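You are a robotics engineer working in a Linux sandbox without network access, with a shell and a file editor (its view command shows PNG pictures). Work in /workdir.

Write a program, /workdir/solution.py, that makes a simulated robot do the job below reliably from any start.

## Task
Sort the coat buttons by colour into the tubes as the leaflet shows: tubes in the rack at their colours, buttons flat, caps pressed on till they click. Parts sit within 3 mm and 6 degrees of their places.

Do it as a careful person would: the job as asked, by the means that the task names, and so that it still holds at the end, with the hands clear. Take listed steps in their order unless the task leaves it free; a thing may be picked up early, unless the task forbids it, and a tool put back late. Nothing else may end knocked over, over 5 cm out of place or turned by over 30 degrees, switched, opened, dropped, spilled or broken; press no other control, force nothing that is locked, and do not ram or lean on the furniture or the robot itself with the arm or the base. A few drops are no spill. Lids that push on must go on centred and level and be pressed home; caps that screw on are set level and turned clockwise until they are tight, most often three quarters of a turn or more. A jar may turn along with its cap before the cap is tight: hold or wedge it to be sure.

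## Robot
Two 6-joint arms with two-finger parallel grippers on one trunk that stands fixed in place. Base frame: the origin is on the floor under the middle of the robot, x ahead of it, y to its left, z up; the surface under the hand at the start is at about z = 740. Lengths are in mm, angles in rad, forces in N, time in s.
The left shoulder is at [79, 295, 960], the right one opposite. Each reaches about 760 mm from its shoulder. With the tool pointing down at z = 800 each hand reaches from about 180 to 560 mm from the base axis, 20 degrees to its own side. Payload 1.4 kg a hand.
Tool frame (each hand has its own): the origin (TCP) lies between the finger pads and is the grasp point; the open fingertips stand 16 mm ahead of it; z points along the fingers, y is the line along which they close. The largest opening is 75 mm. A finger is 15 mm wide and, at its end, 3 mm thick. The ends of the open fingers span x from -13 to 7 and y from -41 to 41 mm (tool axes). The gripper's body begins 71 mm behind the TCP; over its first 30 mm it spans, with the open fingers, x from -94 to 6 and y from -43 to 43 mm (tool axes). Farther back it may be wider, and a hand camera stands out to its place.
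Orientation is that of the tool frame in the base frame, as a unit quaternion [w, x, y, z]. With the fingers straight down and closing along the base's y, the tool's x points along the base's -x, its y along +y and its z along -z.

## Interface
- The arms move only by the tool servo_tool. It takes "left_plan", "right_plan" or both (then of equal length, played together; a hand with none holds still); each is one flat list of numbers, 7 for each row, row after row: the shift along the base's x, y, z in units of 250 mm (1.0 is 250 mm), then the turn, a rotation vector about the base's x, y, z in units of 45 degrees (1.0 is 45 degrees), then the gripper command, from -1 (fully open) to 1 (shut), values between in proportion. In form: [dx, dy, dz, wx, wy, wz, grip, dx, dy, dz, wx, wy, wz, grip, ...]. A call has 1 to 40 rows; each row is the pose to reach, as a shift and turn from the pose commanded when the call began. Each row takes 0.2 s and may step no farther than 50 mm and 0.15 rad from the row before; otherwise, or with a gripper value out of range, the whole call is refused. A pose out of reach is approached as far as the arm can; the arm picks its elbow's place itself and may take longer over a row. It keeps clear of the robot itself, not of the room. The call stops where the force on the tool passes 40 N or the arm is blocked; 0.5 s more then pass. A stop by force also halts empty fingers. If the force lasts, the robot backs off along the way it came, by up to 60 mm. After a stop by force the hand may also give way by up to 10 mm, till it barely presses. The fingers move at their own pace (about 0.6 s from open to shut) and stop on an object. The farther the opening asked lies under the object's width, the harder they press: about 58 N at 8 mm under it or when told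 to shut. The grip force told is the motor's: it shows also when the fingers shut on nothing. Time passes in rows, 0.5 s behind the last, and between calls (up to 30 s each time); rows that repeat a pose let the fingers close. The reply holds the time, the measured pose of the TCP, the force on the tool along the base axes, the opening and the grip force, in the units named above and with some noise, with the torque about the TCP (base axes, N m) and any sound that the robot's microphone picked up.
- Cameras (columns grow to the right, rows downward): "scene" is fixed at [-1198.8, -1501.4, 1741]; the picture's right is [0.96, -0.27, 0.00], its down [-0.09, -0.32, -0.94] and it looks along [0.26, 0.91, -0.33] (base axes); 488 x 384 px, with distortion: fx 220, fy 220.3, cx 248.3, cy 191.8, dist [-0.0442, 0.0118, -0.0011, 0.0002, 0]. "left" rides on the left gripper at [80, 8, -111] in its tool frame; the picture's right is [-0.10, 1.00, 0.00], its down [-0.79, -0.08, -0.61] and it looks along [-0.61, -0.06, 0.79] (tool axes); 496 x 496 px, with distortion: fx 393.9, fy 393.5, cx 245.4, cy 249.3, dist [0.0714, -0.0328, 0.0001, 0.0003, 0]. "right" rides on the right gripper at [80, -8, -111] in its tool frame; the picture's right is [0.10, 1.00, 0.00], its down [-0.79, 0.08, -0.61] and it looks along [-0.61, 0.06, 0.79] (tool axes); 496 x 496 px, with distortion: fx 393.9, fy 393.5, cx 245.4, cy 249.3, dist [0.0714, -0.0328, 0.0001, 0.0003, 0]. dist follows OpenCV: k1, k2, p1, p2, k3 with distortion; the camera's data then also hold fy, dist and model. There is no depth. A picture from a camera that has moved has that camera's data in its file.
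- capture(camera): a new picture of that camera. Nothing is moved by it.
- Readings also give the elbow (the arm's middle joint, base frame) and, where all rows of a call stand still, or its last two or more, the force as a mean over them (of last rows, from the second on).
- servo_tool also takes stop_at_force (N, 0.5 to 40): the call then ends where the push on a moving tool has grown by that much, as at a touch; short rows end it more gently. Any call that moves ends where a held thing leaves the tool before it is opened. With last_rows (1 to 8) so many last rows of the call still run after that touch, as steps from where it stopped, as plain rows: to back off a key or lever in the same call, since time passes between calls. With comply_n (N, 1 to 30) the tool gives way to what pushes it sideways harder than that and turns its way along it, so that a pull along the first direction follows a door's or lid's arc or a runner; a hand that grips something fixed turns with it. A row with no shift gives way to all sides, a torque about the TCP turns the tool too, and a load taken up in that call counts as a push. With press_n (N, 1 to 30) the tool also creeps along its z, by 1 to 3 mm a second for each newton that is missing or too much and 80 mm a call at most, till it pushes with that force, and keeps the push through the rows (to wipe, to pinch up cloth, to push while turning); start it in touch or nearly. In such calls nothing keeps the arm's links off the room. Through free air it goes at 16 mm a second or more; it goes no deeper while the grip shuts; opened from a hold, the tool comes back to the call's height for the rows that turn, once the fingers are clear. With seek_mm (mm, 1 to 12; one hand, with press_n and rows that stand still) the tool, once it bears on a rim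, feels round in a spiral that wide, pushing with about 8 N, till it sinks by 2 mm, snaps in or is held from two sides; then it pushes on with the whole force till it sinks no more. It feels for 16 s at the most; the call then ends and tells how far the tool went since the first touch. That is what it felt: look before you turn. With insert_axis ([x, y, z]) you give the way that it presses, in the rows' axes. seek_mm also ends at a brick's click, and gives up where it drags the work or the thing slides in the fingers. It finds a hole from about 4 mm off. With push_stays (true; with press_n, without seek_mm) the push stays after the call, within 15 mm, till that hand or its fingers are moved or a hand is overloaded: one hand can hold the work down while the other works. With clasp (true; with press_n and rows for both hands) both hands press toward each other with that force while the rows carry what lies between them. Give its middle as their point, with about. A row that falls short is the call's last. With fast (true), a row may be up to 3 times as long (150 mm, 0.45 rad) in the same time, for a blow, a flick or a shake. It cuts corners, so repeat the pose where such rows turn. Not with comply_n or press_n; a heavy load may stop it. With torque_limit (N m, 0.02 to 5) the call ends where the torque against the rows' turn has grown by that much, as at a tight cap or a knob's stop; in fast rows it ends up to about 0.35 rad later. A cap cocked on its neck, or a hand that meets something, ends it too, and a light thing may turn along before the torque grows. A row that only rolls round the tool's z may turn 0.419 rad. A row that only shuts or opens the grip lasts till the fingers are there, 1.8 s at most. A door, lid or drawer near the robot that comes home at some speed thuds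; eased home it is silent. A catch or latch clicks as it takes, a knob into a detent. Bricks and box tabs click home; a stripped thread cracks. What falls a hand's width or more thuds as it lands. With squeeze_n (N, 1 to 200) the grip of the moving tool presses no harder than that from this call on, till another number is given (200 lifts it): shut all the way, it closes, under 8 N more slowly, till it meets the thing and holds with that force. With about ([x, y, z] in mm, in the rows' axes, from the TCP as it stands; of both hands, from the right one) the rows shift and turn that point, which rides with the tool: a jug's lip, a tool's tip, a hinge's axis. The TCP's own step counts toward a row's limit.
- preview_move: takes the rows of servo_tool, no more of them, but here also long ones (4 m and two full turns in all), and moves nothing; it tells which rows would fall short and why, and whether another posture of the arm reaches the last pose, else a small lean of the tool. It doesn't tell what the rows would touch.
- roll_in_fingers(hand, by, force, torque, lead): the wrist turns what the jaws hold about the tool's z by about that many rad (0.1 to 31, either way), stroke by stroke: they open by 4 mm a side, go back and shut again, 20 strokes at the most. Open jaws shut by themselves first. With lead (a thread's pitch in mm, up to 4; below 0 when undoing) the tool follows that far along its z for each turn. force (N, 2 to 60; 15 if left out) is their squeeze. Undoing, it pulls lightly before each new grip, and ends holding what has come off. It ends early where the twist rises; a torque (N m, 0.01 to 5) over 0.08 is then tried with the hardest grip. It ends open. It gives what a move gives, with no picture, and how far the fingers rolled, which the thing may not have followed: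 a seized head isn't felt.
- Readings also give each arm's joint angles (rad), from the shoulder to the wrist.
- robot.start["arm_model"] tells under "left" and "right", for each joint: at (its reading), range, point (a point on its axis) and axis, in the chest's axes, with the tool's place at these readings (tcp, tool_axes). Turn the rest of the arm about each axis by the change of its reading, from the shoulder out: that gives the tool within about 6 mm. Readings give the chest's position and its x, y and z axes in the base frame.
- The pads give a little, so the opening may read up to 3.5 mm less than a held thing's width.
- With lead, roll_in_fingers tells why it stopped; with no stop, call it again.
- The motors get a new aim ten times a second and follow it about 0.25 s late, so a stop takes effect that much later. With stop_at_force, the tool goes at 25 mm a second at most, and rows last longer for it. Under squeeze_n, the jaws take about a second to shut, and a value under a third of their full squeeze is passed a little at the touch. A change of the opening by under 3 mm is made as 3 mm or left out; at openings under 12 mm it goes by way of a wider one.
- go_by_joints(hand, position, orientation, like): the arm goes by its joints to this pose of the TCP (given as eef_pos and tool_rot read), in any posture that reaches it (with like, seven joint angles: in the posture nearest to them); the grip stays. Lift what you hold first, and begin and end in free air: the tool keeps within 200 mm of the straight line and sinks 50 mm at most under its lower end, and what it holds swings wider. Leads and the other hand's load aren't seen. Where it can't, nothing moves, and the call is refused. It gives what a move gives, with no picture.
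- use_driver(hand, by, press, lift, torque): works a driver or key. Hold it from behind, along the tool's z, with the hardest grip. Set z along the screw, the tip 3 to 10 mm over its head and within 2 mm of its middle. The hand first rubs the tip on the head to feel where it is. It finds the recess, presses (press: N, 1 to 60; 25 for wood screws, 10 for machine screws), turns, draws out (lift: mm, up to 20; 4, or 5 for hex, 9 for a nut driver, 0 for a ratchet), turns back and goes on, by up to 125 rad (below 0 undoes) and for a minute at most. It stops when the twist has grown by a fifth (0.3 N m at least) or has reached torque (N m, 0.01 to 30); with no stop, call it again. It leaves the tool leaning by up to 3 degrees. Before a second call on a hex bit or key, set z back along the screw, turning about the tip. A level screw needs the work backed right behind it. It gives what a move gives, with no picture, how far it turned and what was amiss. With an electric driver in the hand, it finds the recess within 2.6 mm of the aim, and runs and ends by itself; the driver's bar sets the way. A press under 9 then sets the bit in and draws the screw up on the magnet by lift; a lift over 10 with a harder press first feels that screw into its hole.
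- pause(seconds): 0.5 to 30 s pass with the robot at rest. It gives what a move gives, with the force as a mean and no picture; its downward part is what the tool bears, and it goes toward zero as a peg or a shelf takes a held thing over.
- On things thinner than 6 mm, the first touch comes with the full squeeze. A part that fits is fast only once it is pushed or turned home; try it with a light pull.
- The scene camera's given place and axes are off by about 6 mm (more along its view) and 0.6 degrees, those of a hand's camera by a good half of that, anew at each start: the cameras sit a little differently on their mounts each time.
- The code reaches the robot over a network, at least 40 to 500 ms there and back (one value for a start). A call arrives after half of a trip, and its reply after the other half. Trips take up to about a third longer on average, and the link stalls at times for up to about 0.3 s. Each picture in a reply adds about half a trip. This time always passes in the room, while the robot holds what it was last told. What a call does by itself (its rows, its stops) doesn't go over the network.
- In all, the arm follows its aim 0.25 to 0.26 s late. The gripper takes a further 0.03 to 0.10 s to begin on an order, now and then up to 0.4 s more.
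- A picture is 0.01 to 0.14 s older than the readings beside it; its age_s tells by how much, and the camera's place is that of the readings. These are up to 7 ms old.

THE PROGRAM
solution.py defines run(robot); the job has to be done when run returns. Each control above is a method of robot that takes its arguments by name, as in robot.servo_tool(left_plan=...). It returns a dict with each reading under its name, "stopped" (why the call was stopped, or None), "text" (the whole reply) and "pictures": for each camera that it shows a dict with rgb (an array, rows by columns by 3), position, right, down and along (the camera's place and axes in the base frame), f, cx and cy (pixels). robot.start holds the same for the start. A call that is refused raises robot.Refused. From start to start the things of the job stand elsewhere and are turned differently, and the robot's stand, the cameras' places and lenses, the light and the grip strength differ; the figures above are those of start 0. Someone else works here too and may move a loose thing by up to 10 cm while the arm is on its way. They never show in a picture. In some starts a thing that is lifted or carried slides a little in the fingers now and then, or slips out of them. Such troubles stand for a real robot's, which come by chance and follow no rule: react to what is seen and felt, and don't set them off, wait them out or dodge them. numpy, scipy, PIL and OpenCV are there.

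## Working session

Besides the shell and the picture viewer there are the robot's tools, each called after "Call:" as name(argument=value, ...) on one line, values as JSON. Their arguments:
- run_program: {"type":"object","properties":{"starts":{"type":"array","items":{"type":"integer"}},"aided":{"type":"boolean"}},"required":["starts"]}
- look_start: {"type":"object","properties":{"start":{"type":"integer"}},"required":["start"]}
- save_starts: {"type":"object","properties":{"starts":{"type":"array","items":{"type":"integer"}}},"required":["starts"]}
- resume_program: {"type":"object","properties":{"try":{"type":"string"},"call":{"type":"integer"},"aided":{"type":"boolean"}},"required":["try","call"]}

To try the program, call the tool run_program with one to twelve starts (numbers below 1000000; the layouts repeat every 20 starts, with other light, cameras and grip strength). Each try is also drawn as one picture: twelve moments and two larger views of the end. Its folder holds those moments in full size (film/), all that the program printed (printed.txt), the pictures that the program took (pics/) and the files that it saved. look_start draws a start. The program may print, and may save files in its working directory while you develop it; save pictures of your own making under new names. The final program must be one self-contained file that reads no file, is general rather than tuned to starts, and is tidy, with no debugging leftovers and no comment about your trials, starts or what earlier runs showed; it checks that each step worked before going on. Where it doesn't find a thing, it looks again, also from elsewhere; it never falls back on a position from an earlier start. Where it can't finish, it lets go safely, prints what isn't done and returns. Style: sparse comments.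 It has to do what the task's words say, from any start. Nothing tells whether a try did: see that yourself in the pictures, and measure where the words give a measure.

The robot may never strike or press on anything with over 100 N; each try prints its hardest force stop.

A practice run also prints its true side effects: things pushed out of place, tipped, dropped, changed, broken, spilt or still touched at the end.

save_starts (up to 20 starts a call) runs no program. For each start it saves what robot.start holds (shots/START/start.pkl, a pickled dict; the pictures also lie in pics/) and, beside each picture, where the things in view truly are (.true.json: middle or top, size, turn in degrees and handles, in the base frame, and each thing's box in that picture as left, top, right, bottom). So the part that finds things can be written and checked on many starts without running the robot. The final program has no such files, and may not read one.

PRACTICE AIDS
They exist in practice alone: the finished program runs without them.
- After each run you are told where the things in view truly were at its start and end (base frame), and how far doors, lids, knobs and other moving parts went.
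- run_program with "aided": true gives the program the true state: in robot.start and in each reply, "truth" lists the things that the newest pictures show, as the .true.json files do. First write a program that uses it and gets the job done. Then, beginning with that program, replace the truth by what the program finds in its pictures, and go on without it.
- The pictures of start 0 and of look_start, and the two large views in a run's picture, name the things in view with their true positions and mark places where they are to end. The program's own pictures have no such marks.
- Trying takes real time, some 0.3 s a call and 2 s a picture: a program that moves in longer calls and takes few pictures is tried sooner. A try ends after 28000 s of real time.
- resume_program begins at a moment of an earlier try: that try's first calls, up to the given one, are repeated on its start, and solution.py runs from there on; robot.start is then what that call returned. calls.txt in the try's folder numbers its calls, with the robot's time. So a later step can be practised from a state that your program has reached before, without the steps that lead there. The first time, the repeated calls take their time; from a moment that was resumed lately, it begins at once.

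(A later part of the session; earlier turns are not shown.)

```bash
cd /workdir && cut -d' ' -f3- runs/022_start14/dbg.txt
```

```text
190 -240 -0.60   r1  r1  r1  r1  95  OK  OK  OK  94  r1  r1  r1  r1
190 -240 -0.45   r1  r1  r1  r1  96  OK  OK  OK  95  r1  r1  r1  r1
190 -240 -0.30   r1  r1  r1  r1  95  OK  OK  OK  99  r1  r1  r1  r1
190 -240 -0.15   r1  r1  r1  r1  78  OK  OK  r1  76  r1  r1  r1  r1
190 -240  0.00   r1  r1  r1  r1  r1  14  r1  r1  r1  r1  r1  r1  r1
190 -240  0.20    .  r1  r1  r1  r1  r1  r1  r1  r1  r1  r1  r1  r1
190 -240  0.40    .   .  r1  r1  r1  r1   .   .   .   .  r1  r1  r1
205 -240 -0.60   r1  r1  86  OK  OK  OK  OK  OK  OK  OK  86  r1  r1
205 -240 -0.45   r1  r1  93  OK  OK  OK  OK  OK  OK  OK  93  r1  r1
205 -240 -0.30   r1  r1  r1  43  OK  OK  OK  OK  OK  55  r1  r1  r1
205 -240 -0.15   r1  r1  r1  75  OK  OK  OK  OK  OK  73  r1  r1  r1
205 -240  0.00   r1  r1  r1  81   6   6  r1  r1  r1  81  r1  r1  r1
205 -240  0.20    .  r1  r1  93  69  41  r1  r1  r1  93  r1  r1  r1
205 -240  0.40    .   .  r1  99  86  r1  r1  r1  r1  99  r1  r1  r1
205 -310 -0.60   r1  r1  87  OK  OK  OK  OK  OK  OK  OK  87  r1  r1
205 -310 -0.45   r1  r1  94  OK  OK  OK  OK  OK  OK  OK  94  r1  r1
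205 -310 -0.30   r1  r1 101  45  OK  OK  OK  OK  OK  56 101  r1  r1
205 -310 -0.15   r1  r1  r1  75  OK  r1  r1  OK  OK  75  r1  r1  r1
205 -310  0.00   r1  r1  r1  82  97  r1  r1   5   6  82  r1  r1  r1
205 -310  0.20   r1  r1  r1  93  r1  r1  r1  r1  70  93  r1  r1  r1
205 -310  0.40   r1  r1  r1  99  r1   .   .   .  86  99  r1  r1   .
220 -310 -0.60   r1  93  OK  OK  OK  OK  OK  OK  OK  OK  OK  96  r1
220 -310 -0.45   r1  84  OK  OK  OK  OK  OK  OK  OK  OK  OK  89  r1
220 -310 -0.30   98  75  OK  OK  OK  OK  OK  OK  OK  OK  OK  77  98
220 -310 -0.15   92  69  OK  OK  OK  OK  OK  OK  OK  OK  54  69  92
220 -310  0.00   85  68  67   3   6  r1  r1   5   6  OK  68  68  85
220 -310  0.20   77  72  73  64  r1  r1  r1  25  24  64  73  72  77
220 -310  0.40   67  76  83  78  r1  r1  r1  r1  61  78  81  76  67
235 -350 -0.60   r1  OK  OK  OK  OK  OK  OK  OK  OK  OK  OK  OK  r1
235 -350 -0.45   98  OK  OK  OK  OK  OK  OK  OK  OK  OK  OK  OK  r1
235 -350 -0.30   86  OK  OK  OK  OK  OK  OK  OK  OK  OK  OK  OK  86
235 -350 -0.15   75  OK  OK  OK  OK  OK  OK  OK  OK  OK  OK  OK  75
235 -350  0.00   63  OK  OK  OK   5   5   5   5  OK  OK  OK  OK  63
235 -350  0.20   49  OK  OK  23  r1  r1  25  25  24  OK  OK  OK  49
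235 -350  0.40   34  OK  OK  47  r1  r1  r1  47  47  OK  OK  OK   .
255 -240 -0.60   OK  OK  OK  OK  OK  OK  OK  OK  OK  OK  OK  OK  OK
255 -240 -0.45   OK  OK  OK  OK  OK  OK  OK  OK  OK  OK  OK  OK  OK
255 -240 -0.30   OK  OK  OK  OK  OK  OK  OK  OK  OK  OK  OK  OK  OK
255 -240 -0.15   OK  OK  OK  OK  OK  OK  OK  OK  OK  OK  OK  OK  OK
255 -240  0.00   OK  OK  OK  OK  OK  OK  OK  OK  OK  OK  OK  OK  OK
255 -240  0.20    .  OK  OK  10  22  25  25  25  19  OK  OK  OK  OK
255 -240  0.40    .  OK  OK  45  47  49  r1  r1  47  23  OK  OK  OK
280 -240 -0.60   OK  OK  OK  OK  OK  OK  OK  OK  OK  OK  OK  OK  OK
280 -240 -0.45   OK  OK  OK  OK  OK  OK  OK  OK  OK  OK  OK  OK  OK
280 -240 -0.30   OK  OK  OK  OK  OK  OK  OK  OK  OK  OK  OK  OK  OK
280 -240 -0.15   OK  OK  OK  OK  OK  OK  OK  OK  OK  OK  OK  OK  OK
280 -240  0.00   OK  OK  OK  OK  OK  OK  OK  OK  OK  OK  OK  OK  OK
280 -240  0.20   ok  OK  OK  OK  OK   9  14  OK  OK  OK  OK  OK  OK
280 -240  0.40    .  OK  OK  OK  39  46  47  46  35  OK  OK  OK  OK
```

```bash
cd /workdir && wc -l src/*.py && cat src/a_geom.py src/b_view.py
```

```text
  102 src/a_geom.py
  245 src/b_view.py
  159 src/c_parts.py
  308 src/d_hand.py
  611 src/e_job.py
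 1425 total
"""Sort coat buttons into tubes by colour: tubes into the rack, buttons in, caps pressed on.

The joint readings are some degrees off, so each arm is calibrated against the rack as its camera
sees it, and every grasp and release is aimed from a close picture.
"""
from collections import Counter

import cv2
import numpy as np
from scipy.spatial.transform import Rotation

UP = np.array([0.0, 0.0, 1.0])
COLOURS = ("blue", "yellow", "pink", "cream")  # the leaflet's order, also along the rack
BUTTON_COUNT = dict(blue=3, yellow=3, pink=3, cream=2)

TABLE_Z, TRAY_Z, RACK_Z = 740.0, 744.0, 764.0
HOLE_DEPTH, TUBE_FLOOR, CAP_DEPTH = 12.0, 4.0, 8.7
CARRY_Z = 835.0  # aimed at this height, a load clears capped tubes though the arm sags
RACK_HALF = (140.0, 40.0)
HOLES = {c: np.array([u, 6.0, 0.0]) for c, u in zip(COLOURS, (-99.0, -33.0, 33.0, 99.0))}
LABEL_HALF, LABEL_BACK = 19.0, -22.0

MAX_OPENING = 75.0
TIP = np.array([6.0, 0.0, 16.0])  # the fingertips' corner on the camera's side, tool frame
DOWN = np.diag([-1.0, 1.0, -1.0])


class Trouble(Exception):
    """A step that did not work out."""


def rot(v):
    return cv2.Rodrigues(np.asarray(v, float))[0]


def rotvec(R):
    return Rotation.from_matrix(R).as_rotvec()


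def norm(v):
    return float(np.linalg.norm(v))


def wrap(a):
    return (a + np.pi) % (2 * np.pi) - np.pi


def attitude(heading, pitch):
    """Tool axes with the jaws level and the fingers pitched from straight down toward the heading."""
    return rot(UP * heading) @ rot([0, -pitch, 0]) @ DOWN


def heading_of(R):
    return np.arctan2(-R[0, 1], R[1, 1])


def pitch_of(R):
    return np.arctan2(-R[2, 0], -R[2, 2])


class Chain:
    """Nominal kinematics of one arm."""

    JOINTS = [0, 1, 3, 4, 5, 6]

    def __init__(self, model, chest):
        self.rest = np.array(model["at"])[self.JOINTS]
        self.limits = np.array(model["range"])[self.JOINTS]
        self.points = np.array(model["point"])[self.JOINTS] + chest
        axes = np.array(model["axis"])[self.JOINTS]
        self.axes = axes / np.linalg.norm(axes, axis=1)[:, None]
        self.tcp = np.array(model["tcp"]) + chest
        self.tool = Rotation.from_matrix(np.array(model["tool_axes"]).T).as_matrix()
        self.shoulder = self.points[0]

    def forward(self, q):
        """Tool position and axes, and the Jacobian."""
        R, t = np.eye(3), np.zeros(3)
        points, axes = np.empty((6, 3)), np.empty((6, 3))
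        for i in range(6):
            points[i], axes[i] = R @ self.points[i] + t, R @ self.axes[i]
            R = R @ rot(self.axes[i] * (q[i] - self.rest[i]))
            t = points[i] - R @ self.points[i]
        p = R @ self.tcp + t
        return p, R @ self.tool, np.vstack([np.cross(axes, p - points).T, axes.T])

    def inverse(self, p, R, q, forward=None):
        """Joint angles near q that give this pose, or None."""
        weight = np.array([1, 1, 1, 200, 200, 200.0])
        for _ in range(40):
            p1, R1, J = (forward or self.forward)(q)
            error = np.r_[p - p1, rotvec(R @ R1.T)] * weight
            if norm(error) < 0.02:
                return q
            J = J * weight[:, None]
            step = np.linalg.solve(J.T @ J + 10 * np.eye(6), J.T @ error)
            moved = np.clip(q + step * min(1, 0.5 / np.abs(step).max()), *self.limits.T)
            if norm(moved - q) < 1e-6:
                break
            q = moved
        return None


def finger_hulls(width):
    """Convex pieces of the fingers and the gripper's body, in the tool frame."""
    levels = [[(6, 16, 2.2), (-3, 16, 2.2)], [(6.3, -2, 5.5), (-17, -2, 5.5)],
              [(7, -52, 28), (-62, -52, 28)], [(7, -74, 28), (-94, -74, 28)]]
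    hulls = [np.array([(x, side * (width / 2 + k * thick), z) for x, z, thick in a + b for k in (0, 1)])
             for side in (1, -1) for a, b in zip(levels, levels[1:])]
    return hulls + [np.array([(x, y, z) for x in (7, -94) for y in (-46, 46) for z in (-64, -95)])]


def sample(image, uv):
    """The image's values at these pixel positions."""
    flat = np.asarray(uv, np.float32).reshape(-1, 2)
    grid = np.pad(flat, ((0, -len(flat) % 256), (0, 0))).reshape(-1, 256, 2)
    out = cv2.remap(image, grid, None, cv2.INTER_LINEAR, borderValue=0)
    return out.reshape(-1, *image.shape[2:])[:len(flat)].reshape(*uv.shape[:-1], *image.shape[2:])


class View:
    """A picture with the camera's place and a mask of what the gripper leaves free."""

    def __init__(self, picture, white):
        self.K = np.array([[picture["f"], 0, picture["cx"]],
                           [0, picture.get("fy", picture["f"]), picture["cy"]], [0, 0, 1]])
        self.dist = np.array(picture.get("dist", np.zeros(5)), float)
        self.rgb = np.asarray(picture["rgb"], np.float32)
        self.white = white
        self.image = cv2.GaussianBlur(self.rgb, (0, 0), 0.7) / np.float32(white)
        self.free = np.zeros(self.rgb.shape[:2], np.uint8)
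        self.free[2:-2, 2:-2] = 1
        self.p, self.R = np.zeros(3), np.eye(3)

    def depth(self, points):
        return (points - self.p) @ self.R[:, 2]

    def project(self, points):
        local = (np.asarray(points, float) - self.p) @ self.R
        z = np.maximum(local[..., 2], 1)
        x, y = local[..., 0] / z, local[..., 1] / z
        r2 = np.minimum(x * x + y * y, 1.5)
        k1, k2, p1, p2, k3 = self.dist
        gain = 1 + r2 * (k1 + r2 * (k2 + r2 * k3))
        u = x * gain + 2 * p1 * x * y + p2 * (r2 + 2 * x * x)
        v = y * gain + 2 * p2 * x * y + p1 * (r2 + 2 * y * y)
        uv = np.stack([u * self.K[0, 0] + self.K[0, 2], v * self.K[1, 1] + self.K[1, 2]], -1)
        return np.clip(uv, -5000, 5000)

    def rays(self, uv):
        flat = cv2.undistortPoints(np.asarray(uv, float).reshape(-1, 1, 2), self.K, self.dist).reshape(-1, 2)
        return np.c_[flat, np.ones(len(flat))] @ self.R.T

    def without(self, hulls, margin):
        """The free mask less the outlines of these convex point sets."""
        covered = np.zeros_like(self.free)
        for hull in hulls:
            hull = hull[self.depth(hull) > 10]
            if len(hull) > 2:
                cv2.fillConvexPoly(covered, cv2.convexHull(np.round(self.project(hull)).astype(np.int32)), 1)
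        disc = cv2.getStructuringElement(cv2.MORPH_ELLIPSE, (2 * margin + 1,) * 2)
        return self.free * (cv2.dilate(covered, disc) == 0)

    def top_down(self, origin, size, pitch, z):
        """The picture as laid on the level plane at z, and where it is valid."""
        x, y = np.meshgrid(*[origin[i] + np.arange(size[i]) * pitch for i in (0, 1)])
        points = np.stack([x, y, np.full_like(x, z)], -1)
        uv = self.project(points)
        return sample(self.image, uv), (sample(self.free, uv) > 0) & (self.depth(points) > 20)


class Fit:
    """Pose of an edge model in a picture, refined from a guess with the covariance `prior`.

    `model(eye)` gives edge points and tangents in the thing's frame, as seen from `eye` in that frame.
    """

    def __init__(self, view, model, t0, R0, prior, start=3.0, free=None, faint=0.8):
        free = view.free if free is None else free
        stiffness = np.linalg.inv(prior)
        x = np.zeros(6)
        scales = [s for s in (14, 10, 7, 5, 3.5, 2.5, 1.7, 1.2) if s <= start] + [1.0, 0.8, 0.8]
        for scale in scales:
            t, R = t0 + x[:3], rot(x[3:]) @ R0
            points, tangents = model((view.p - t) @ R)
            arms = points @ R.T
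            uv = view.project(arms + t)
            along = view.project(arms + t + 0.2 * tangents @ R.T) - uv
            normal = np.c_[along[:, 1], -along[:, 0]] / (np.linalg.norm(along, axis=1)[:, None] + 1e-9)
            shift = np.stack([((view.project(arms + t + 0.1 * e) - uv) * normal).sum(1) * 10 for e in np.eye(3)], 1)
            J = np.c_[shift, np.cross(arms, shift)]
            offset, strength, seen = self.find_edges(view, free, uv, normal, scale)
            seen &= view.depth(arms + t) > 30
            trust = np.clip(strength / faint, 0, 1) ** 2 * seen
            step = np.zeros(6)
            for _ in range(5):
                w = trust / (1 + ((offset - J @ step) / (0.6 * scale)) ** 2) ** 2 / (1.5 * scale) ** 2
                info = J.T @ (J * w[:, None])
                step = np.linalg.solve(info + stiffness, J.T @ (w * offset) - stiffness @ x)
            x = x + step
        self.t, self.R, self.x = t0 + x[:3], rot(x[3:]) @ R0, x
        self.info, self.cov = info, np.linalg.inv(info + stiffness)
        self.uv, self.residual, self.visible = uv + normal * offset[:, None], offset - J @ step, seen
        self.on_edge = seen & (trust > 0.2) & (np.abs(self.residual) < 1.0)
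        self.count = int(self.on_edge.sum())
        self.share = self.count / max(1, seen.sum())
        self.seen = seen.mean()

    @staticmethod
    def find_edges(view, free, uv, normal, scale):
        step = 0.5 if scale < 3 else 1.0
        k = int(np.ceil((2.5 * scale + 2) / step))
        s = np.arange(-k, k + 1) * step
        line = uv[:, None] + normal[:, None] * s[None, :, None]
        ok = sample(free, line) > 0
        slope = np.linalg.norm(np.gradient(np.sqrt(sample(view.image, line) + 5), step, axis=1), axis=2)
        rows = np.arange(len(uv))
        i = np.clip((slope * ok * np.exp(-0.5 * (s / (1.5 * scale + 0.5)) ** 2)).argmax(1), 1, len(s) - 2)
        for _ in range(3):
            here = slope[rows, i]
            i = np.clip(i + (slope[rows, i + 1] > here) - (slope[rows, i - 1] > here), 1, len(s) - 2)
        a, b, c = slope[rows, i - 1], slope[rows, i], slope[rows, i + 1]
        offset = s[i] + step * np.clip(0.5 * (a - c) / np.minimum(a - 2 * b + c, -1e-6), -1, 1)
        near = int(2 / step)
        return offset, b * ok[rows, i], ok[:, k - near:k + near + 1].all(1)


def spread(*sigmas):
    return np.diag(np.array(sigmas, float) ** 2)


def segment(a, b, step):
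    a, b = np.array(a, float), np.array(b, float)
    n = max(2, int(norm(b - a) / step))
    return a + (np.arange(n)[:, None] + 0.5) / n * (b - a), np.tile((b - a) / norm(b - a), (n, 1))


def circle(radius, z, angles):
    c, s = np.cos(angles), np.sin(angles)
    return np.c_[radius * c, radius * s, z + 0 * c], np.c_[-s, c, 0 * c]


def joined(pieces):
    return np.vstack([p[0] for p in pieces]), np.vstack([p[1] for p in pieces])


def rack_edges():
    a, b = RACK_HALF
    corners = [(-a, b, 0), (a, b, 0), (a, -b, 0), (-a, -b, 0), (-a, b, 0)]
    pieces = [segment(p, q, 3) for p, q in zip(corners, corners[1:])]
    for u, _, _ in HOLES.values():
        left, right = u - LABEL_HALF, u + LABEL_HALF
        corners = [(left, -b, 0), (left, LABEL_BACK, 0), (right, LABEL_BACK, 0), (right, -b, 0)]
        pieces += [segment(p, q, 2) for p, q in zip(corners, corners[1:])]
    return joined(pieces)


RACK_EDGES = rack_edges()


def rack_model(eye):
    pieces = [RACK_EDGES]
    for hole in HOLES.values():
        away = np.arctan2(*(hole - eye)[1::-1])
        for radius, z, half in ((20, 0, 180), (18.4, -1.6, 80)):
            points, tangents = circle(radius, z, away + np.radians(np.arange(-half, half, 8.0)))
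            pieces.append((points + hole, tangents))
    return joined(pieces)


def search_rack(view):
    """Rough place and turn of the rack: its wood and labels matched in a top-down map."""
    pitch, reach = 3.0, 168.0
    origin = np.array([130.0, -380.0]) - reach
    image, valid = view.top_down(origin, (295, 366), pitch, RACK_Z)
    r, g, b = np.moveaxis(image, -1, 0)
    total = r + g + b + 30
    rg, gb = (r - g) / total, (g - b) / total
    wood = (rg > 0.035) & (gb > 0.03) & (r > 60)
    blue, yellow, pink = rg + gb < -0.12, (gb > 0.08) & (rg <= 0.035), (rg > 0.06) & (gb < 0)
    maps = [np.float32(m & valid) for m in (wood, blue, yellow, pink, ~(wood | blue | yellow | pink))]
    x, y = np.meshgrid(*[np.arange(-reach, reach + 1, pitch)] * 2)
    best = (-np.inf, None, None)
    for yaw in np.radians(np.arange(0, 360, 5)):
        u, v = x * np.cos(yaw) + y * np.sin(yaw), y * np.cos(yaw) - x * np.sin(yaw)
        inside = 1.0 * ((abs(u) < RACK_HALF[0]) & (abs(v) < RACK_HALF[1]))
        around = ((abs(u) < RACK_HALF[0] + 15) & (abs(v) < RACK_HALF[1] + 15)) - inside
        labels = [inside * (abs(u - h[0]) < LABEL_HALF) * (v < LABEL_BACK) for h in HOLES.values()]
        kernels = [inside - around - 1.5 * sum(labels), 3 * labels[0], 3 * labels[1], 3 * labels[2],
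                   2 * labels[3] - inside]
        score = sum(cv2.matchTemplate(m, np.float32(k), cv2.TM_CCORR) for m, k in zip(maps, kernels))
        _, top, _, at = cv2.minMaxLoc(score)
        if top > best[0]:
            best = (top, np.r_[origin + reach + np.array(at) * pitch, RACK_Z], yaw)
    return best[0] * pitch ** 2 / (4 * RACK_HALF[0] * RACK_HALF[1]), best[1], best[2]


def fit_rack_widely(view, t, yaw, free=None):
    """The best rack fit from several guesses of the camera's tilt and distance."""
    guesses = [(np.zeros(3), 1.0)] + [(0.07 * np.array([np.cos(a), np.sin(a), 0]), k)
                                      for a in np.arange(4) * np.pi / 2 for k in (0.95, 1.05)]
    best = None
    for tilt, k in guesses:
        fit = Fit(view, rack_model, view.p + (t - view.p) * k, rot(tilt) @ rot(UP * yaw),
                  spread(25, 25, 25, 0.08, 0.08, 0.08), start=10, free=free)
        if best is None or fit.count > best.count:
            best = fit
        if best.share > 0.93:
            break
    return best


def table_white(view):
    """The camera's colour cast, from the grey that fills most of the picture."""
    pixels = view.rgb[view.free > 0]
    pixels = pixels[(pixels.min(1) > 70) & (pixels.max(1) < 245)]
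    tint = pixels / pixels.mean(1, keepdims=True)
    tint = tint[np.abs(tint - 1).max(1) < 0.2]
    if len(tint) < 2000:
        return np.ones(3)
    white = np.median(tint, 0)
    for _ in range(5):
        white = np.median(tint[np.argsort(np.abs(tint - white).sum(1))[:len(tint) // 3]], 0)
    return white


def fingertip_pixel(view, guess, outward):
    """Where a fingertip's dark outline ends against the table, to a part of a pixel; or None."""
    grey = view.rgb.mean(2)
    across = np.array([-outward[1], outward[0]])
    a, b = np.meshgrid(np.arange(-32, 32, 0.25), np.arange(-32, 40, 0.25))
    patch = sample(grey, guess + a[..., None] * across - b[..., None] * outward)
    dark, bright = np.percentile(patch, 4), np.median(patch[:40])
    if bright < dark + 35:
        return None
    _, labels = cv2.connectedComponents(np.uint8(patch < (dark + bright) / 2))
    base = labels[-1][labels[-1] > 0]
    if not len(base):
        return None
    finger = labels == np.bincount(base).argmax()
    widths = finger.sum(1) / 4
    top = int(np.argmax(widths >= 3.5))
    if top < 8 or top + 24 >= len(widths) or not 5 < widths[top + 16] < 16:
        return None
    middle = a[top + 6:top + 12][finger[top + 6:top + 12]].mean()
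    return guess + middle * across - b[top, 0] * outward
```

```bash
cd /workdir && cat src/c_parts.py
```

```text
class Kind:
    """A round part. Arcs are (radius, height, from, to), in degrees from the side that faces the eye."""

    def __init__(self, name, profile, least, arcs, paint, grip_height, squeeze, solid=True):
        self.name, self.profile, self.solid = name, np.array(profile, float), solid
        self.radius, self.height = self.profile.max(0)
        self.least, self.arcs, self.paint = least, arcs, paint
        self.grip_height, self.squeeze = grip_height, squeeze

    @staticmethod
    def sweep(arcs, eye):
        facing = np.arctan2(eye[1], eye[0])
        return [circle(r, z, facing + np.radians(np.arange(a, b, 5.0) + 2.5)) for r, z, a, b in arcs]

    def edges(self, eye):
        pieces = self.sweep(self.arcs, eye)
        if self.solid:
            angles = np.radians(np.arange(0, 360, 4.0))
            r, z = self.profile.T
            toward = eye[0] * np.cos(angles) + eye[1] * np.sin(angles)
            k = ((r - toward[:, None]) / np.maximum(eye[2] - z, 1)).argmax(1)
            pieces.append(circle(r[k], z[k], angles))
        return joined(pieces)

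    def hull(self, t, R):
        return joined([circle(r, z, np.arange(24) * np.pi / 12) for r, z in self.profile])[0] @ R.T + t


BUTTON = Kind("button", [(12.3, 0.2), (13.62, 1.52), (14, 3.2), (13.13, 5.28), (11.5, 6)], least=0.75,
              arcs=[], paint=[(8, 5, 0, 360), (12, 5.5, 0, 360), (14, 3.5, -60, 60)], grip_height=2.2, squeeze=30)
TUBE = Kind("tube", [(18, 0), (18, 38)], least=0.6,
            arcs=[(18, 37.6, 70, 290), (15.05, 37.5, 0, 360), (18.05, 13.55, -80, 80), (18.15, 20.4, -80, 80),
                  (18, 20.4, 100, 260), (18, 0.65, -80, 80)],
            paint=[(18.1, 17, -50, 50)], grip_height=24, squeeze=15, solid=False)
CAP = Kind("cap", [(21.2, 0.4), (21.4, 12.8), (19.3, 15)], least=0.72,
           arcs=[(21.4, 12.9, -70, 70), (19.4, 15, -80, 80)],
           paint=[(10, 15, 0, 360), (20.4, 14, -90, 90), (21.5, 9, -60, 60)], grip_height=5, squeeze=20)


def seated_tube_edges(eye):
    return joined(Kind.sweep(TUBE.arcs[:-1], eye))


def outline_scores(view, kind, places):
    """How well the picture's edges run along those of such a part, stood at each of these places: 0 to 1."""
    blur = max(0.6, 0.5 * view.K[0, 0] / norm(view.p - places.mean(0)))
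    image = cv2.GaussianBlur(np.sqrt(view.image + 5), (0, 0), blur)
    gx, gy = (cv2.Sobel(image, cv2.CV_32F, *d, scale=blur / 8) for d in ((1, 0), (0, 1)))
    c, s = (gx * gx - gy * gy).sum(2), 2 * (gx * gy).sum(2)
    free = np.float32(view.free)
    field = np.dstack([c * free / (np.hypot(c, s) + 0.01), s * free / (np.hypot(c, s) + 0.01), free])
    facing = (view.p - places) @ [1, 1j, 0]
    eye = np.array([np.median(np.abs(facing)), 0, view.p[2] - places[0, 2]])
    facing /= np.abs(facing) + 1e-9
    points, tangents = (a[::3] for a in kind.edges(eye))
    total = seen = 0
    for point, tangent in zip(points, tangents):
        spot, along = facing * complex(*point[:2]), facing * complex(*tangent[:2])
        spot = places + np.c_[spot.real, spot.imag, np.full(len(places), point[2])]
        uv = view.project(spot)
        along = (view.project(spot + 0.3 * np.c_[along.real, along.imag, 0 * along.real]) - uv) @ [1, 1j]
        wave = -(along / (np.abs(along) + 1e-9)) ** 2
        found = sample(field, uv)
        total, seen = total + found[:, 0] * wave.real + found[:, 1] * wave.imag, seen + found[:, 2]
    return total / np.maximum(seen, 0.8 * len(points))


class Part:
    """A part with the middle of its foot at t and its axes R."""

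    def __init__(self, kind, colour, t, R=np.eye(3)):
        self.kind, self.colour, self.t, self.R = kind, colour, t, R
        self.sure = False  # from afar, yellow and cream look alike
        self.sightings = 1
        self.blocked = []  # headings in which the fingers did not get down to it

    def may_be(self, colour):
        return colour == self.colour or (not self.sure and {colour, self.colour} == {"yellow", "cream"})

    def __str__(self):
        return f"{self.colour} {self.kind.name}"


def colour_at(view, points):
    """The colour that shows best at these points, where gloss has not whitened it; or None."""
    uv = view.project(points)
    paint = sample(view.image, uv)[sample(view.free, uv) > 0] + 3
    if len(paint) < 8:
        return None
    saturation = 1 - paint.min(1) / paint.max(1)
    best = np.median(paint[saturation >= np.percentile(saturation, 70)], 0)
    hue, saturation, _ = cv2.cvtColor(np.float32([[best]]), cv2.COLOR_RGB2HSV)[0, 0]
    if 205 < hue < 260 and saturation > 0.3:
        return "blue"
    if hue > 305 and saturation > 0.25:
        return "pink"
    if 15 < hue < 85 and saturation > 0.07:
        return "yellow" if saturation > 0.39 else "cream"
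    return None


def colour_of(view, kind, t, R=np.eye(3)):
    return colour_at(view, joined(kind.sweep(kind.paint, (view.p - t) @ R))[0] @ R.T + t)


def labels_agree(view, t, R):
    """Whether the labels in view have their colours, as they would not on a rack taken one hole off."""
    patch = np.array([(u, v, 0) for u in range(-12, 13, 4) for v in (-35, -31, -27)])
    found = [(colour_at(view, (patch + [hole[0], 0, 0]) @ R.T + t), colour) for colour, hole in HOLES.items()]
    return sum(2 * (seen == colour) - 1 for seen, colour in found if seen in ("blue", "pink")) >= 0


def find_parts(view, kind, middle, reach, bases):
    """Parts of one kind that stand upright about this place at one of these heights, the clearest first."""
    close = reach < 60
    pitch, least = (1.0, kind.least - 0.12) if close else (1.5, kind.least)
    x, y = np.meshgrid(*[middle[i] + np.arange(-reach, reach, pitch) for i in (0, 1)])
    scores = np.zeros((len(bases), *x.shape), np.float32)
    for layer, base in zip(scores, bases):
        places = np.stack([x, y, np.full_like(x, base)], -1)
        shown = (sample(view.free, view.project(places)) > 0) | close
        if shown.any():
            layer[shown] = outline_scores(view, kind, places[shown])
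    best = scores.max(0)
    peaks = np.argwhere((best == cv2.dilate(best, np.ones((int(24 / pitch) + 1,) * 2))) & (best > least))
    parts = []
    for j, i in sorted(peaks, key=lambda at: -best[tuple(at)]):
        guess = np.array([x[j, i], y[j, i], bases[scores[:, j, i].argmax()]])
        fit = Fit(view, kind.edges, guess, np.eye(3), spread(3, 3, 3 if close else 2, 0.005, 0.005, 0.001), start=2.5)
        colour = colour_of(view, kind, fit.t)
        dbg('cand', kind=kind.name, score=best[j, i], share=fit.share, seen=fit.seen, t=fit.t, colour=colour, dist=norm(view.p - fit.t))  #dbg
        if colour and fit.seen > 0.6 and fit.share > (0.33 if kind.solid else 0.58):
            parts.append(Part(kind, colour, fit.t))
    return parts


def holes_score(view, t):
    """How clearly three of the four holes of a button show, were it lying flat at t."""
    x, y = np.meshgrid(*[np.arange(-8, 8.1, 0.25)] * 2)
    patch = np.log(sample(view.image.max(2), view.project(t + np.stack([x, y, 0 * x + 4.6], -1))) + 20)
    around = np.round(8 * circle(1, 0, np.arange(8) * np.pi / 4)[0][:, :2]).astype(int)
    dark = np.sort([np.roll(patch, shift, (0, 1)) for shift in around], 0)[1] - patch
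    shifts = np.stack(np.meshgrid(*[np.arange(-5, 6)] * 2), -1).reshape(-1, 1, 1, 2)
    angles = np.radians(np.arange(0, 90, 6))[:, None] + np.arange(4) * np.pi / 2
    holes = 32 + shifts + 15.6 * np.stack([np.cos(angles), np.sin(angles)], -1)
    return np.sort(sample(dark, holes), -1)[..., 1].max()


def plain_table(view, middle):
    """Points of the table about this place, with how far around each it is bare."""
    origin, pitch = middle[:2] - 200, 2.0
    image, valid = view.top_down(origin, (200, 200), pitch, TABLE_Z)
    grey = valid & (image.min(2) > 0.78 * image.max(2)) & (image.max(2) > 50)
    shade = cv2.GaussianBlur(np.log(image.mean(2) + 20), (0, 0), 1)
    smooth = np.hypot(*np.gradient(shade)) < 0.025
    room = cv2.distanceTransform(np.pad(np.uint8(grey & smooth), 1), cv2.DIST_L2, 5)[1:-1, 1:-1] * pitch
    return [(np.r_[origin + pitch * np.array([i, j]), TABLE_Z], room[j, i])
            for j in range(0, 200, 5) for i in range(0, 200, 5)]
```

```bash
cd /workdir && cat src/d_hand.py
```

```text
class Calibration:
    """Kalman filter over both arms' errors and the rack's place."""

    # joint zeros, joint gains, sag, base play, tool shift, camera turn, stand tilt and height
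    SIGMA = np.array([0.04] * 6 + [0.006] * 6 + [0.002, 0.002, 0.01, 0.015] + [0.0008]
                     + [1.5] * 3 + [0.006] * 3 + [0.002, 0.002, 2.0])
    N = len(SIGMA)

    def __init__(self):
        self.x = np.zeros(2 * self.N + 3)
        self.x[[16, 16 + self.N]] = 0.0026
        self.P = spread(*self.SIGMA, *self.SIGMA, 1, 1, 1)

    def errors(self, hand, x=None):
        return (self.x if x is None else x)[hand.index * self.N:(hand.index + 1) * self.N]

    def rack(self, x=None):
        x = self.x if x is None else x
        return np.array([x[-3], x[-2], RACK_Z]), rot(UP * x[-1])

    def forget_rack(self, t, yaw):
        self.x[-3:] = t[0], t[1], yaw
        self.P[-3:], self.P[:, -3:] = 0, 0
        self.P[-3:, -3:] = spread(40, 40, 0.15)

    def loosen_rack(self):
        self.P[-3:, -3:] += spread(10, 10, 0.1)

    def predict(self, hand, view):
        """Where the rack should appear in this view's frame, and how that depends on the state."""
        def apparent(x):
            p, R = hand.camera(view.q, view.play, self.errors(hand, x))
            t, Q = self.rack(x)
            back = view.R @ R.T
            return view.p + back @ (t - p), back @ Q

        t, R = apparent(self.x)
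        H = np.zeros((6, len(self.x)))
        for i in [*range(hand.index * self.N, (hand.index + 1) * self.N), -3, -2, -1]:
            x = self.x.copy()
            x[i] += 1e-4
            t1, R1 = apparent(x)
            H[:, i] = np.r_[t1 - t, rotvec(R1 @ R.T)] / 1e-4
        return t, R, H

    def update(self, hand, view, fit):
        self.P[-3:, -3:] += spread(0.1, 0.1, 0.0005)
        noise = np.linalg.inv(fit.info + np.linalg.inv(spread(50, 50, 50, 0.3, 0.3, 0.3)))
        noise += spread(0.5, 0.5, 0.4, 0.004, 0.004, 0.003)
        before = self.x.copy()
        for _ in range(2):
            t, R, H = self.predict(hand, view)
            surprise = np.r_[fit.t - t, rotvec(fit.R @ R.T)] + H @ (self.x - before)
            gain = self.P @ H.T @ np.linalg.inv(H @ self.P @ H.T + noise)
            self.x = before + gain @ surprise
        self.P = self.P - gain @ H @ self.P
        self.P = (self.P + self.P.T) / 2


class Hand:
    """One arm. Poses given to it and told by it are the true ones, as far as the calibration knows."""

    MIDDLE = np.array([0, 0.6, 1.2, 1.1, 1.57, 0])
    PLAY = 0.0026
    SLACK = np.array([1.6, 6, 5, 4, 2.4, 2.8]) / 1000  # a joint moves only once its aim leads by more
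    STIFFNESS = np.array([80, 80, 80, 10, 10, 10]) * 1000.0  # N mm / rad
    WEIGHT = np.array([1, 1, 0.6, 30, 30, 30])
    DAMPING = spread(40, 40, 40, 20, 20, 10)

    def __init__(self, robot, name, calibration):
        start = robot.start
        self.robot, self.name, self.calibration = robot, name, calibration
        self.index, self.side = (0, 1) if name == "left" else (1, -1)
        self.chain = Chain(start["arm_model"][name], np.array(start["chest position"], float))
        self.q = self.q_aim = self.q_goal = self.chain.rest
        self.play = 0.0  # where the base joint stands in its play, -1 to 1
        self.grip = -1.0
        self.white = np.ones(3)
        p, R = self.chain.tcp, self.chain.tool
        self.aim, self.aim_known = (p, R), True
        self.heard = ""
        eye, axes = self.told_camera(start["pictures"][name])
        self.told_mount = (eye - p) @ R, R.T @ axes
        self.mount_shift, self.mount_shifts = np.zeros(3), []
        self.calibrated = self.parked = False
        self.held = None  # a part, placed in the tool frame
        self.source = None  # where that part was taken
        self.read(start)

    @staticmethod
    def told_camera(picture):
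        axes = np.array([picture["right"], picture["down"], picture["along"]], float).T
        return np.array(picture["position"], float), Rotation.from_matrix(axes).as_matrix()

    def forward(self, q, play=0.0, e=None):
        e = self.calibration.errors(self) if e is None else e
        levers = self.chain.forward(q)[2][2, 1:5] / np.array([60, 100, 200, 200])
        dq = e[:6] + e[6:12] * (q - self.MIDDLE) - np.r_[-e[16] * play, e[12:16] * levers, 0]
        p, R, J = self.chain.forward(q + dq)
        tilt = rot([e[23], e[24], 0])
        return self.chain.shoulder + tilt @ (p + R @ e[17:20] - self.chain.shoulder) + UP * e[25], tilt @ R, J

    def camera(self, q, play, e=None):
        e = self.calibration.errors(self) if e is None else e
        p, R, _ = self.forward(q, play, e)
        eye, axes = self.told_mount
        turn = rot(e[20:23])
        return p + R @ (TIP + turn @ (eye + self.mount_shift - TIP)), R @ turn @ axes

    def pose(self):
        return self.forward(self.q, self.play)[:2]

    def solve(self, p, R, q=None):
        return self.chain.inverse(p, R, self.q if q is None else q, self.forward)

    def bearing(self, p):
        return np.arctan2(*(p - self.chain.shoulder)[1::-1])

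    def guess(self, p):
        return self.MIDDLE + np.r_[-self.side * self.bearing(p), np.zeros(5)]

    def posture(self, p, R, elbow=0.5):
        """Joint angles for this pose with room to spare, or None."""
        q = self.solve(p, R, self.guess(p))
        low, high = self.chain.limits.T
        if q is None or q[2] < elbow or (q < low + 0.08).any() or (q > high - 0.08).any():
            return None
        p, R, _ = self.chain.forward(q)
        eye = p + R @ self.told_mount[0]
        return q if eye[0] > 212 or eye[2] > 885 else None  # else the camera meets the shoulders' bar

    def rows(self, aims):
        p0, R0 = self.aim
        plan = [float(v) for p, R in aims for v in (*(p - p0) / 250, *rotvec(R @ R0.T) / (np.pi / 4), self.grip)]
        return {self.name + "_plan": plan}

    def can_follow(self, postures):
        """Whether the robot would let the arm through these postures."""
        try:
            reply = self.robot.preview_move(**self.rows([self.chain.forward(q)[:2] for q in postures]))
        except self.robot.Refused:
            return False
        dbg('print', text='    preview ' + reply['text'][:150]) if 'fall short' in reply['text'] else None  #dbg
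        return not any("fall short" in key for key in reply)

    def note(self, p, R):
        q = self.chain.inverse(p, R, self.q)
        q = self.joints if q is None else q
        self.play = float(np.clip(self.play - (q[0] - self.q[0]) / self.PLAY, -1, 1))
        self.q = q

    def read(self, reply):
        self.reply = reply
        self.joints = np.array(reply[self.name + "_joint angles"])[Chain.JOINTS]
        w, x, y, z = reply[self.name + "_tool_rot"]
        self.note(np.array(reply[self.name + "_eef_pos"], float), Rotation.from_quat([x, y, z, w]).as_matrix())
        self.width = reply[self.name + "_width"]
        self.heard += str(reply.get("heard", ""))
        self.force = np.array(reply[self.name + "_contact_force"], float)

    def send(self, aims, **options):
        """Play aims, given as readings, one a row; tells why the call was stopped, or None."""
        for first in range(0, len(aims), 40):
            self.read(self.robot.servo_tool(**self.rows(aims[first:first + 40]), **options))
            self.aim = aims[first:first + 40][-1]
            stopped = self.reply["stopped"]
            if stopped or any("out of reach" in key for key in self.reply):
                dbg('print', text='OUT ' + str([v for k, v in self.reply.items() if 'out of reach' in k]))  #dbg
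                self.q_aim = self.q_goal = self.q
                self.aim, self.aim_known = self.chain.forward(self.q)[:2], False
                return stopped or "out of reach"
        return None

    def renew_aim(self):
        """Rows count from the robot's aim, which is only roughly known after a stop: set it outright."""
        p, R = self.aim
        x, y, z, w = Rotation.from_matrix(R).as_quat()
        try:
            self.read(self.robot.go_by_joints(hand=self.name, position=list(p), orientation=[w, x, y, z],
                                              like=list(self.reply[self.name + "_joint angles"])))
            self.aim_known = not self.reply["stopped"]
        except self.robot.Refused:
            pass

    def drive(self, targets, stride=40.0, rest=0, **options):
        """Lead the joints' aims through these angles."""
        aims = []
        for q in targets:
            (p0, R0, _), (p1, R1, _) = self.chain.forward(self.q_aim), self.chain.forward(q)
            n = int(np.ceil(max(norm(p1 - p0) / stride, norm(rotvec(R1 @ R0.T)) * 360 / stride,
                                np.abs(q - self.q_aim).max() * 200 / stride, 0.1)))
            aims += [self.chain.forward(self.q_aim + k / n * (q - self.q_aim))[:2] for k in range(1, n + 1)]
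            self.q_aim = q
        return self.send(aims + aims[-1:] * rest, **options)

    def move(self, *waypoints, **options):
        """Go through free air by way of these poses, to within some millimetres."""
        targets = []
        for p1, R1 in waypoints:
            p0, R0, _ = self.forward(self.q_goal)
            turn = rotvec(R1 @ R0.T)
            n = int(norm(p1 - p0) / 75) + 1
            for k in np.arange(1, n + 1) / n:
                q = self.solve(p0 + k * (p1 - p0), rot(k * turn) @ R0, self.q_goal)
                if q is not None:
                    self.q_goal = q
                    targets.append(q)
            if q is None:
                self.q_goal = self.q_aim
                raise Trouble("a pose is out of reach")
        return self.drive(targets, **options)

    def focus(self):
        """The point that is steered: the load's foot, or the fingers' ends."""
        return self.held.t if self.held else TIP * [0.5, 0, 1]

    def miss(self, p, R):
        """How far that point is from where this pose would have it."""
        p1, R1 = self.pose()
        return p1 - p + (R1 - R) @ self.focus()

    def step(self, p, R, stride=8.0):
        """A short move that also takes up what the joints' friction has left of the last one."""
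        q = self.solve(p, R, self.q_goal)
        if q is None:
            raise Trouble("a pose is out of reach")
        p0, R0, _ = self.forward(self.q_goal)
        _, R1, J = self.forward(self.q, self.play)
        J[:3] += np.cross(J[3:].T, R1 @ self.focus()).T
        J, miss = J * self.WEIGHT[:, None], np.r_[-self.miss(p0, R0), rotvec(R0 @ R1.T)] * self.WEIGHT
        change = q - self.q_goal + np.linalg.solve(J.T @ J + self.DAMPING, J.T @ miss)
        way = np.sign(change)
        slack = np.maximum(0, self.SLACK - way * (self.q_aim - self.joints))
        change += way * slack * np.minimum(1, np.linalg.norm(J, axis=0) * np.abs(change) / 1.5)
        self.q_goal = q
        return self.drive([self.q_aim + change], stride)

    def yielding(self, q, force):
        """How far the joints' aims must lead for the fingertips to push with this force."""
        _, R, J = self.chain.forward(q)
        return force @ (J[:3] + np.cross(J[3:].T, R @ TIP).T) / self.STIFFNESS

    def bearing_down(self):
        """The downward push, friction included, that the aim's lead stands for."""
        give = self.chain.forward(self.q)[2][2] @ self.yielding(self.q, UP)
        return (self.chain.forward(self.q)[0] - self.aim[0])[2] / give

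    def relax(self):
        """Take the aim back to the tool, so that it presses no more."""
        self.q_goal = self.q
        return self.drive([self.q], stride=12.0)

    def set_jaws(self, width):
        self.grip = float(np.clip(1 - 2 * width / MAX_OPENING, -1, 1))

    def jaws(self, width, rows=3, **options):
        self.set_jaws(width)
        return self.send([self.aim] * rows, **options)

    def look(self):
        picture = self.robot.capture(camera=self.name)["pictures"][self.name]
        eye, axes = self.told_camera(picture)
        R = axes @ self.told_mount[1].T
        self.note(eye - R @ self.told_mount[0], R)
        view = View(picture, self.white)
        view.q, view.play = self.q, self.play
        self.place_view(view)
        p, R = view.tool
        margin = 3 if self.mount_shift.any() else 16
        view.free = view.without([hull @ R.T + p for hull in finger_hulls(self.width)], margin)
        dbg('view', hand=self, view=view)  #dbg
        return view

    def place_view(self, view):
        view.p, view.R = self.camera(view.q, view.play)
        view.tool = self.forward(view.q, view.play)[:2]

    def find_fingertips(self, view):
        """Correct the camera's place on the gripper from where the open fingertips show."""
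        p, R = view.tool
        tips, rows, targets = [], [], []
        for side in (1, -1):
            tip = p + R @ (TIP + [0, side * (self.width / 2 + 1.1), 0])
            guess = view.project(tip)
            outward = guess - view.project(tip - 10 * R[:, 2] + side * R[:, 1])
            pixel = fingertip_pixel(view, guess, outward / norm(outward))
            if pixel is None:
                return False
            ray = view.rays(pixel)[0]
            across = np.eye(3) - np.outer(ray, ray) / (ray @ ray)
            rows.append(across)
            targets.append(across @ (tip - view.p))
        shift, miss = np.linalg.lstsq(np.vstack(rows), np.concatenate(targets), rcond=None)[:2]
        if norm(shift) > 14 or miss[0] > 1.0:
            return False
        self.mount_shifts.append(self.mount_shift + shift @ R)
        self.mount_shift = np.median(self.mount_shifts, 0)
        self.place_view(view)
        return True

    def viewpoint(self, target, distance, pitch, swing=0.0, above=0.36):
        """The pose whose camera has the target at this distance, `above` rad over the picture's middle."""
        eye, axes = self.told_mount
        R = attitude(self.bearing(target) + swing, pitch)
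        ray = R @ axes @ np.array([0, -np.sin(above), np.cos(above)])
        return target - distance * ray - R @ eye, R
```

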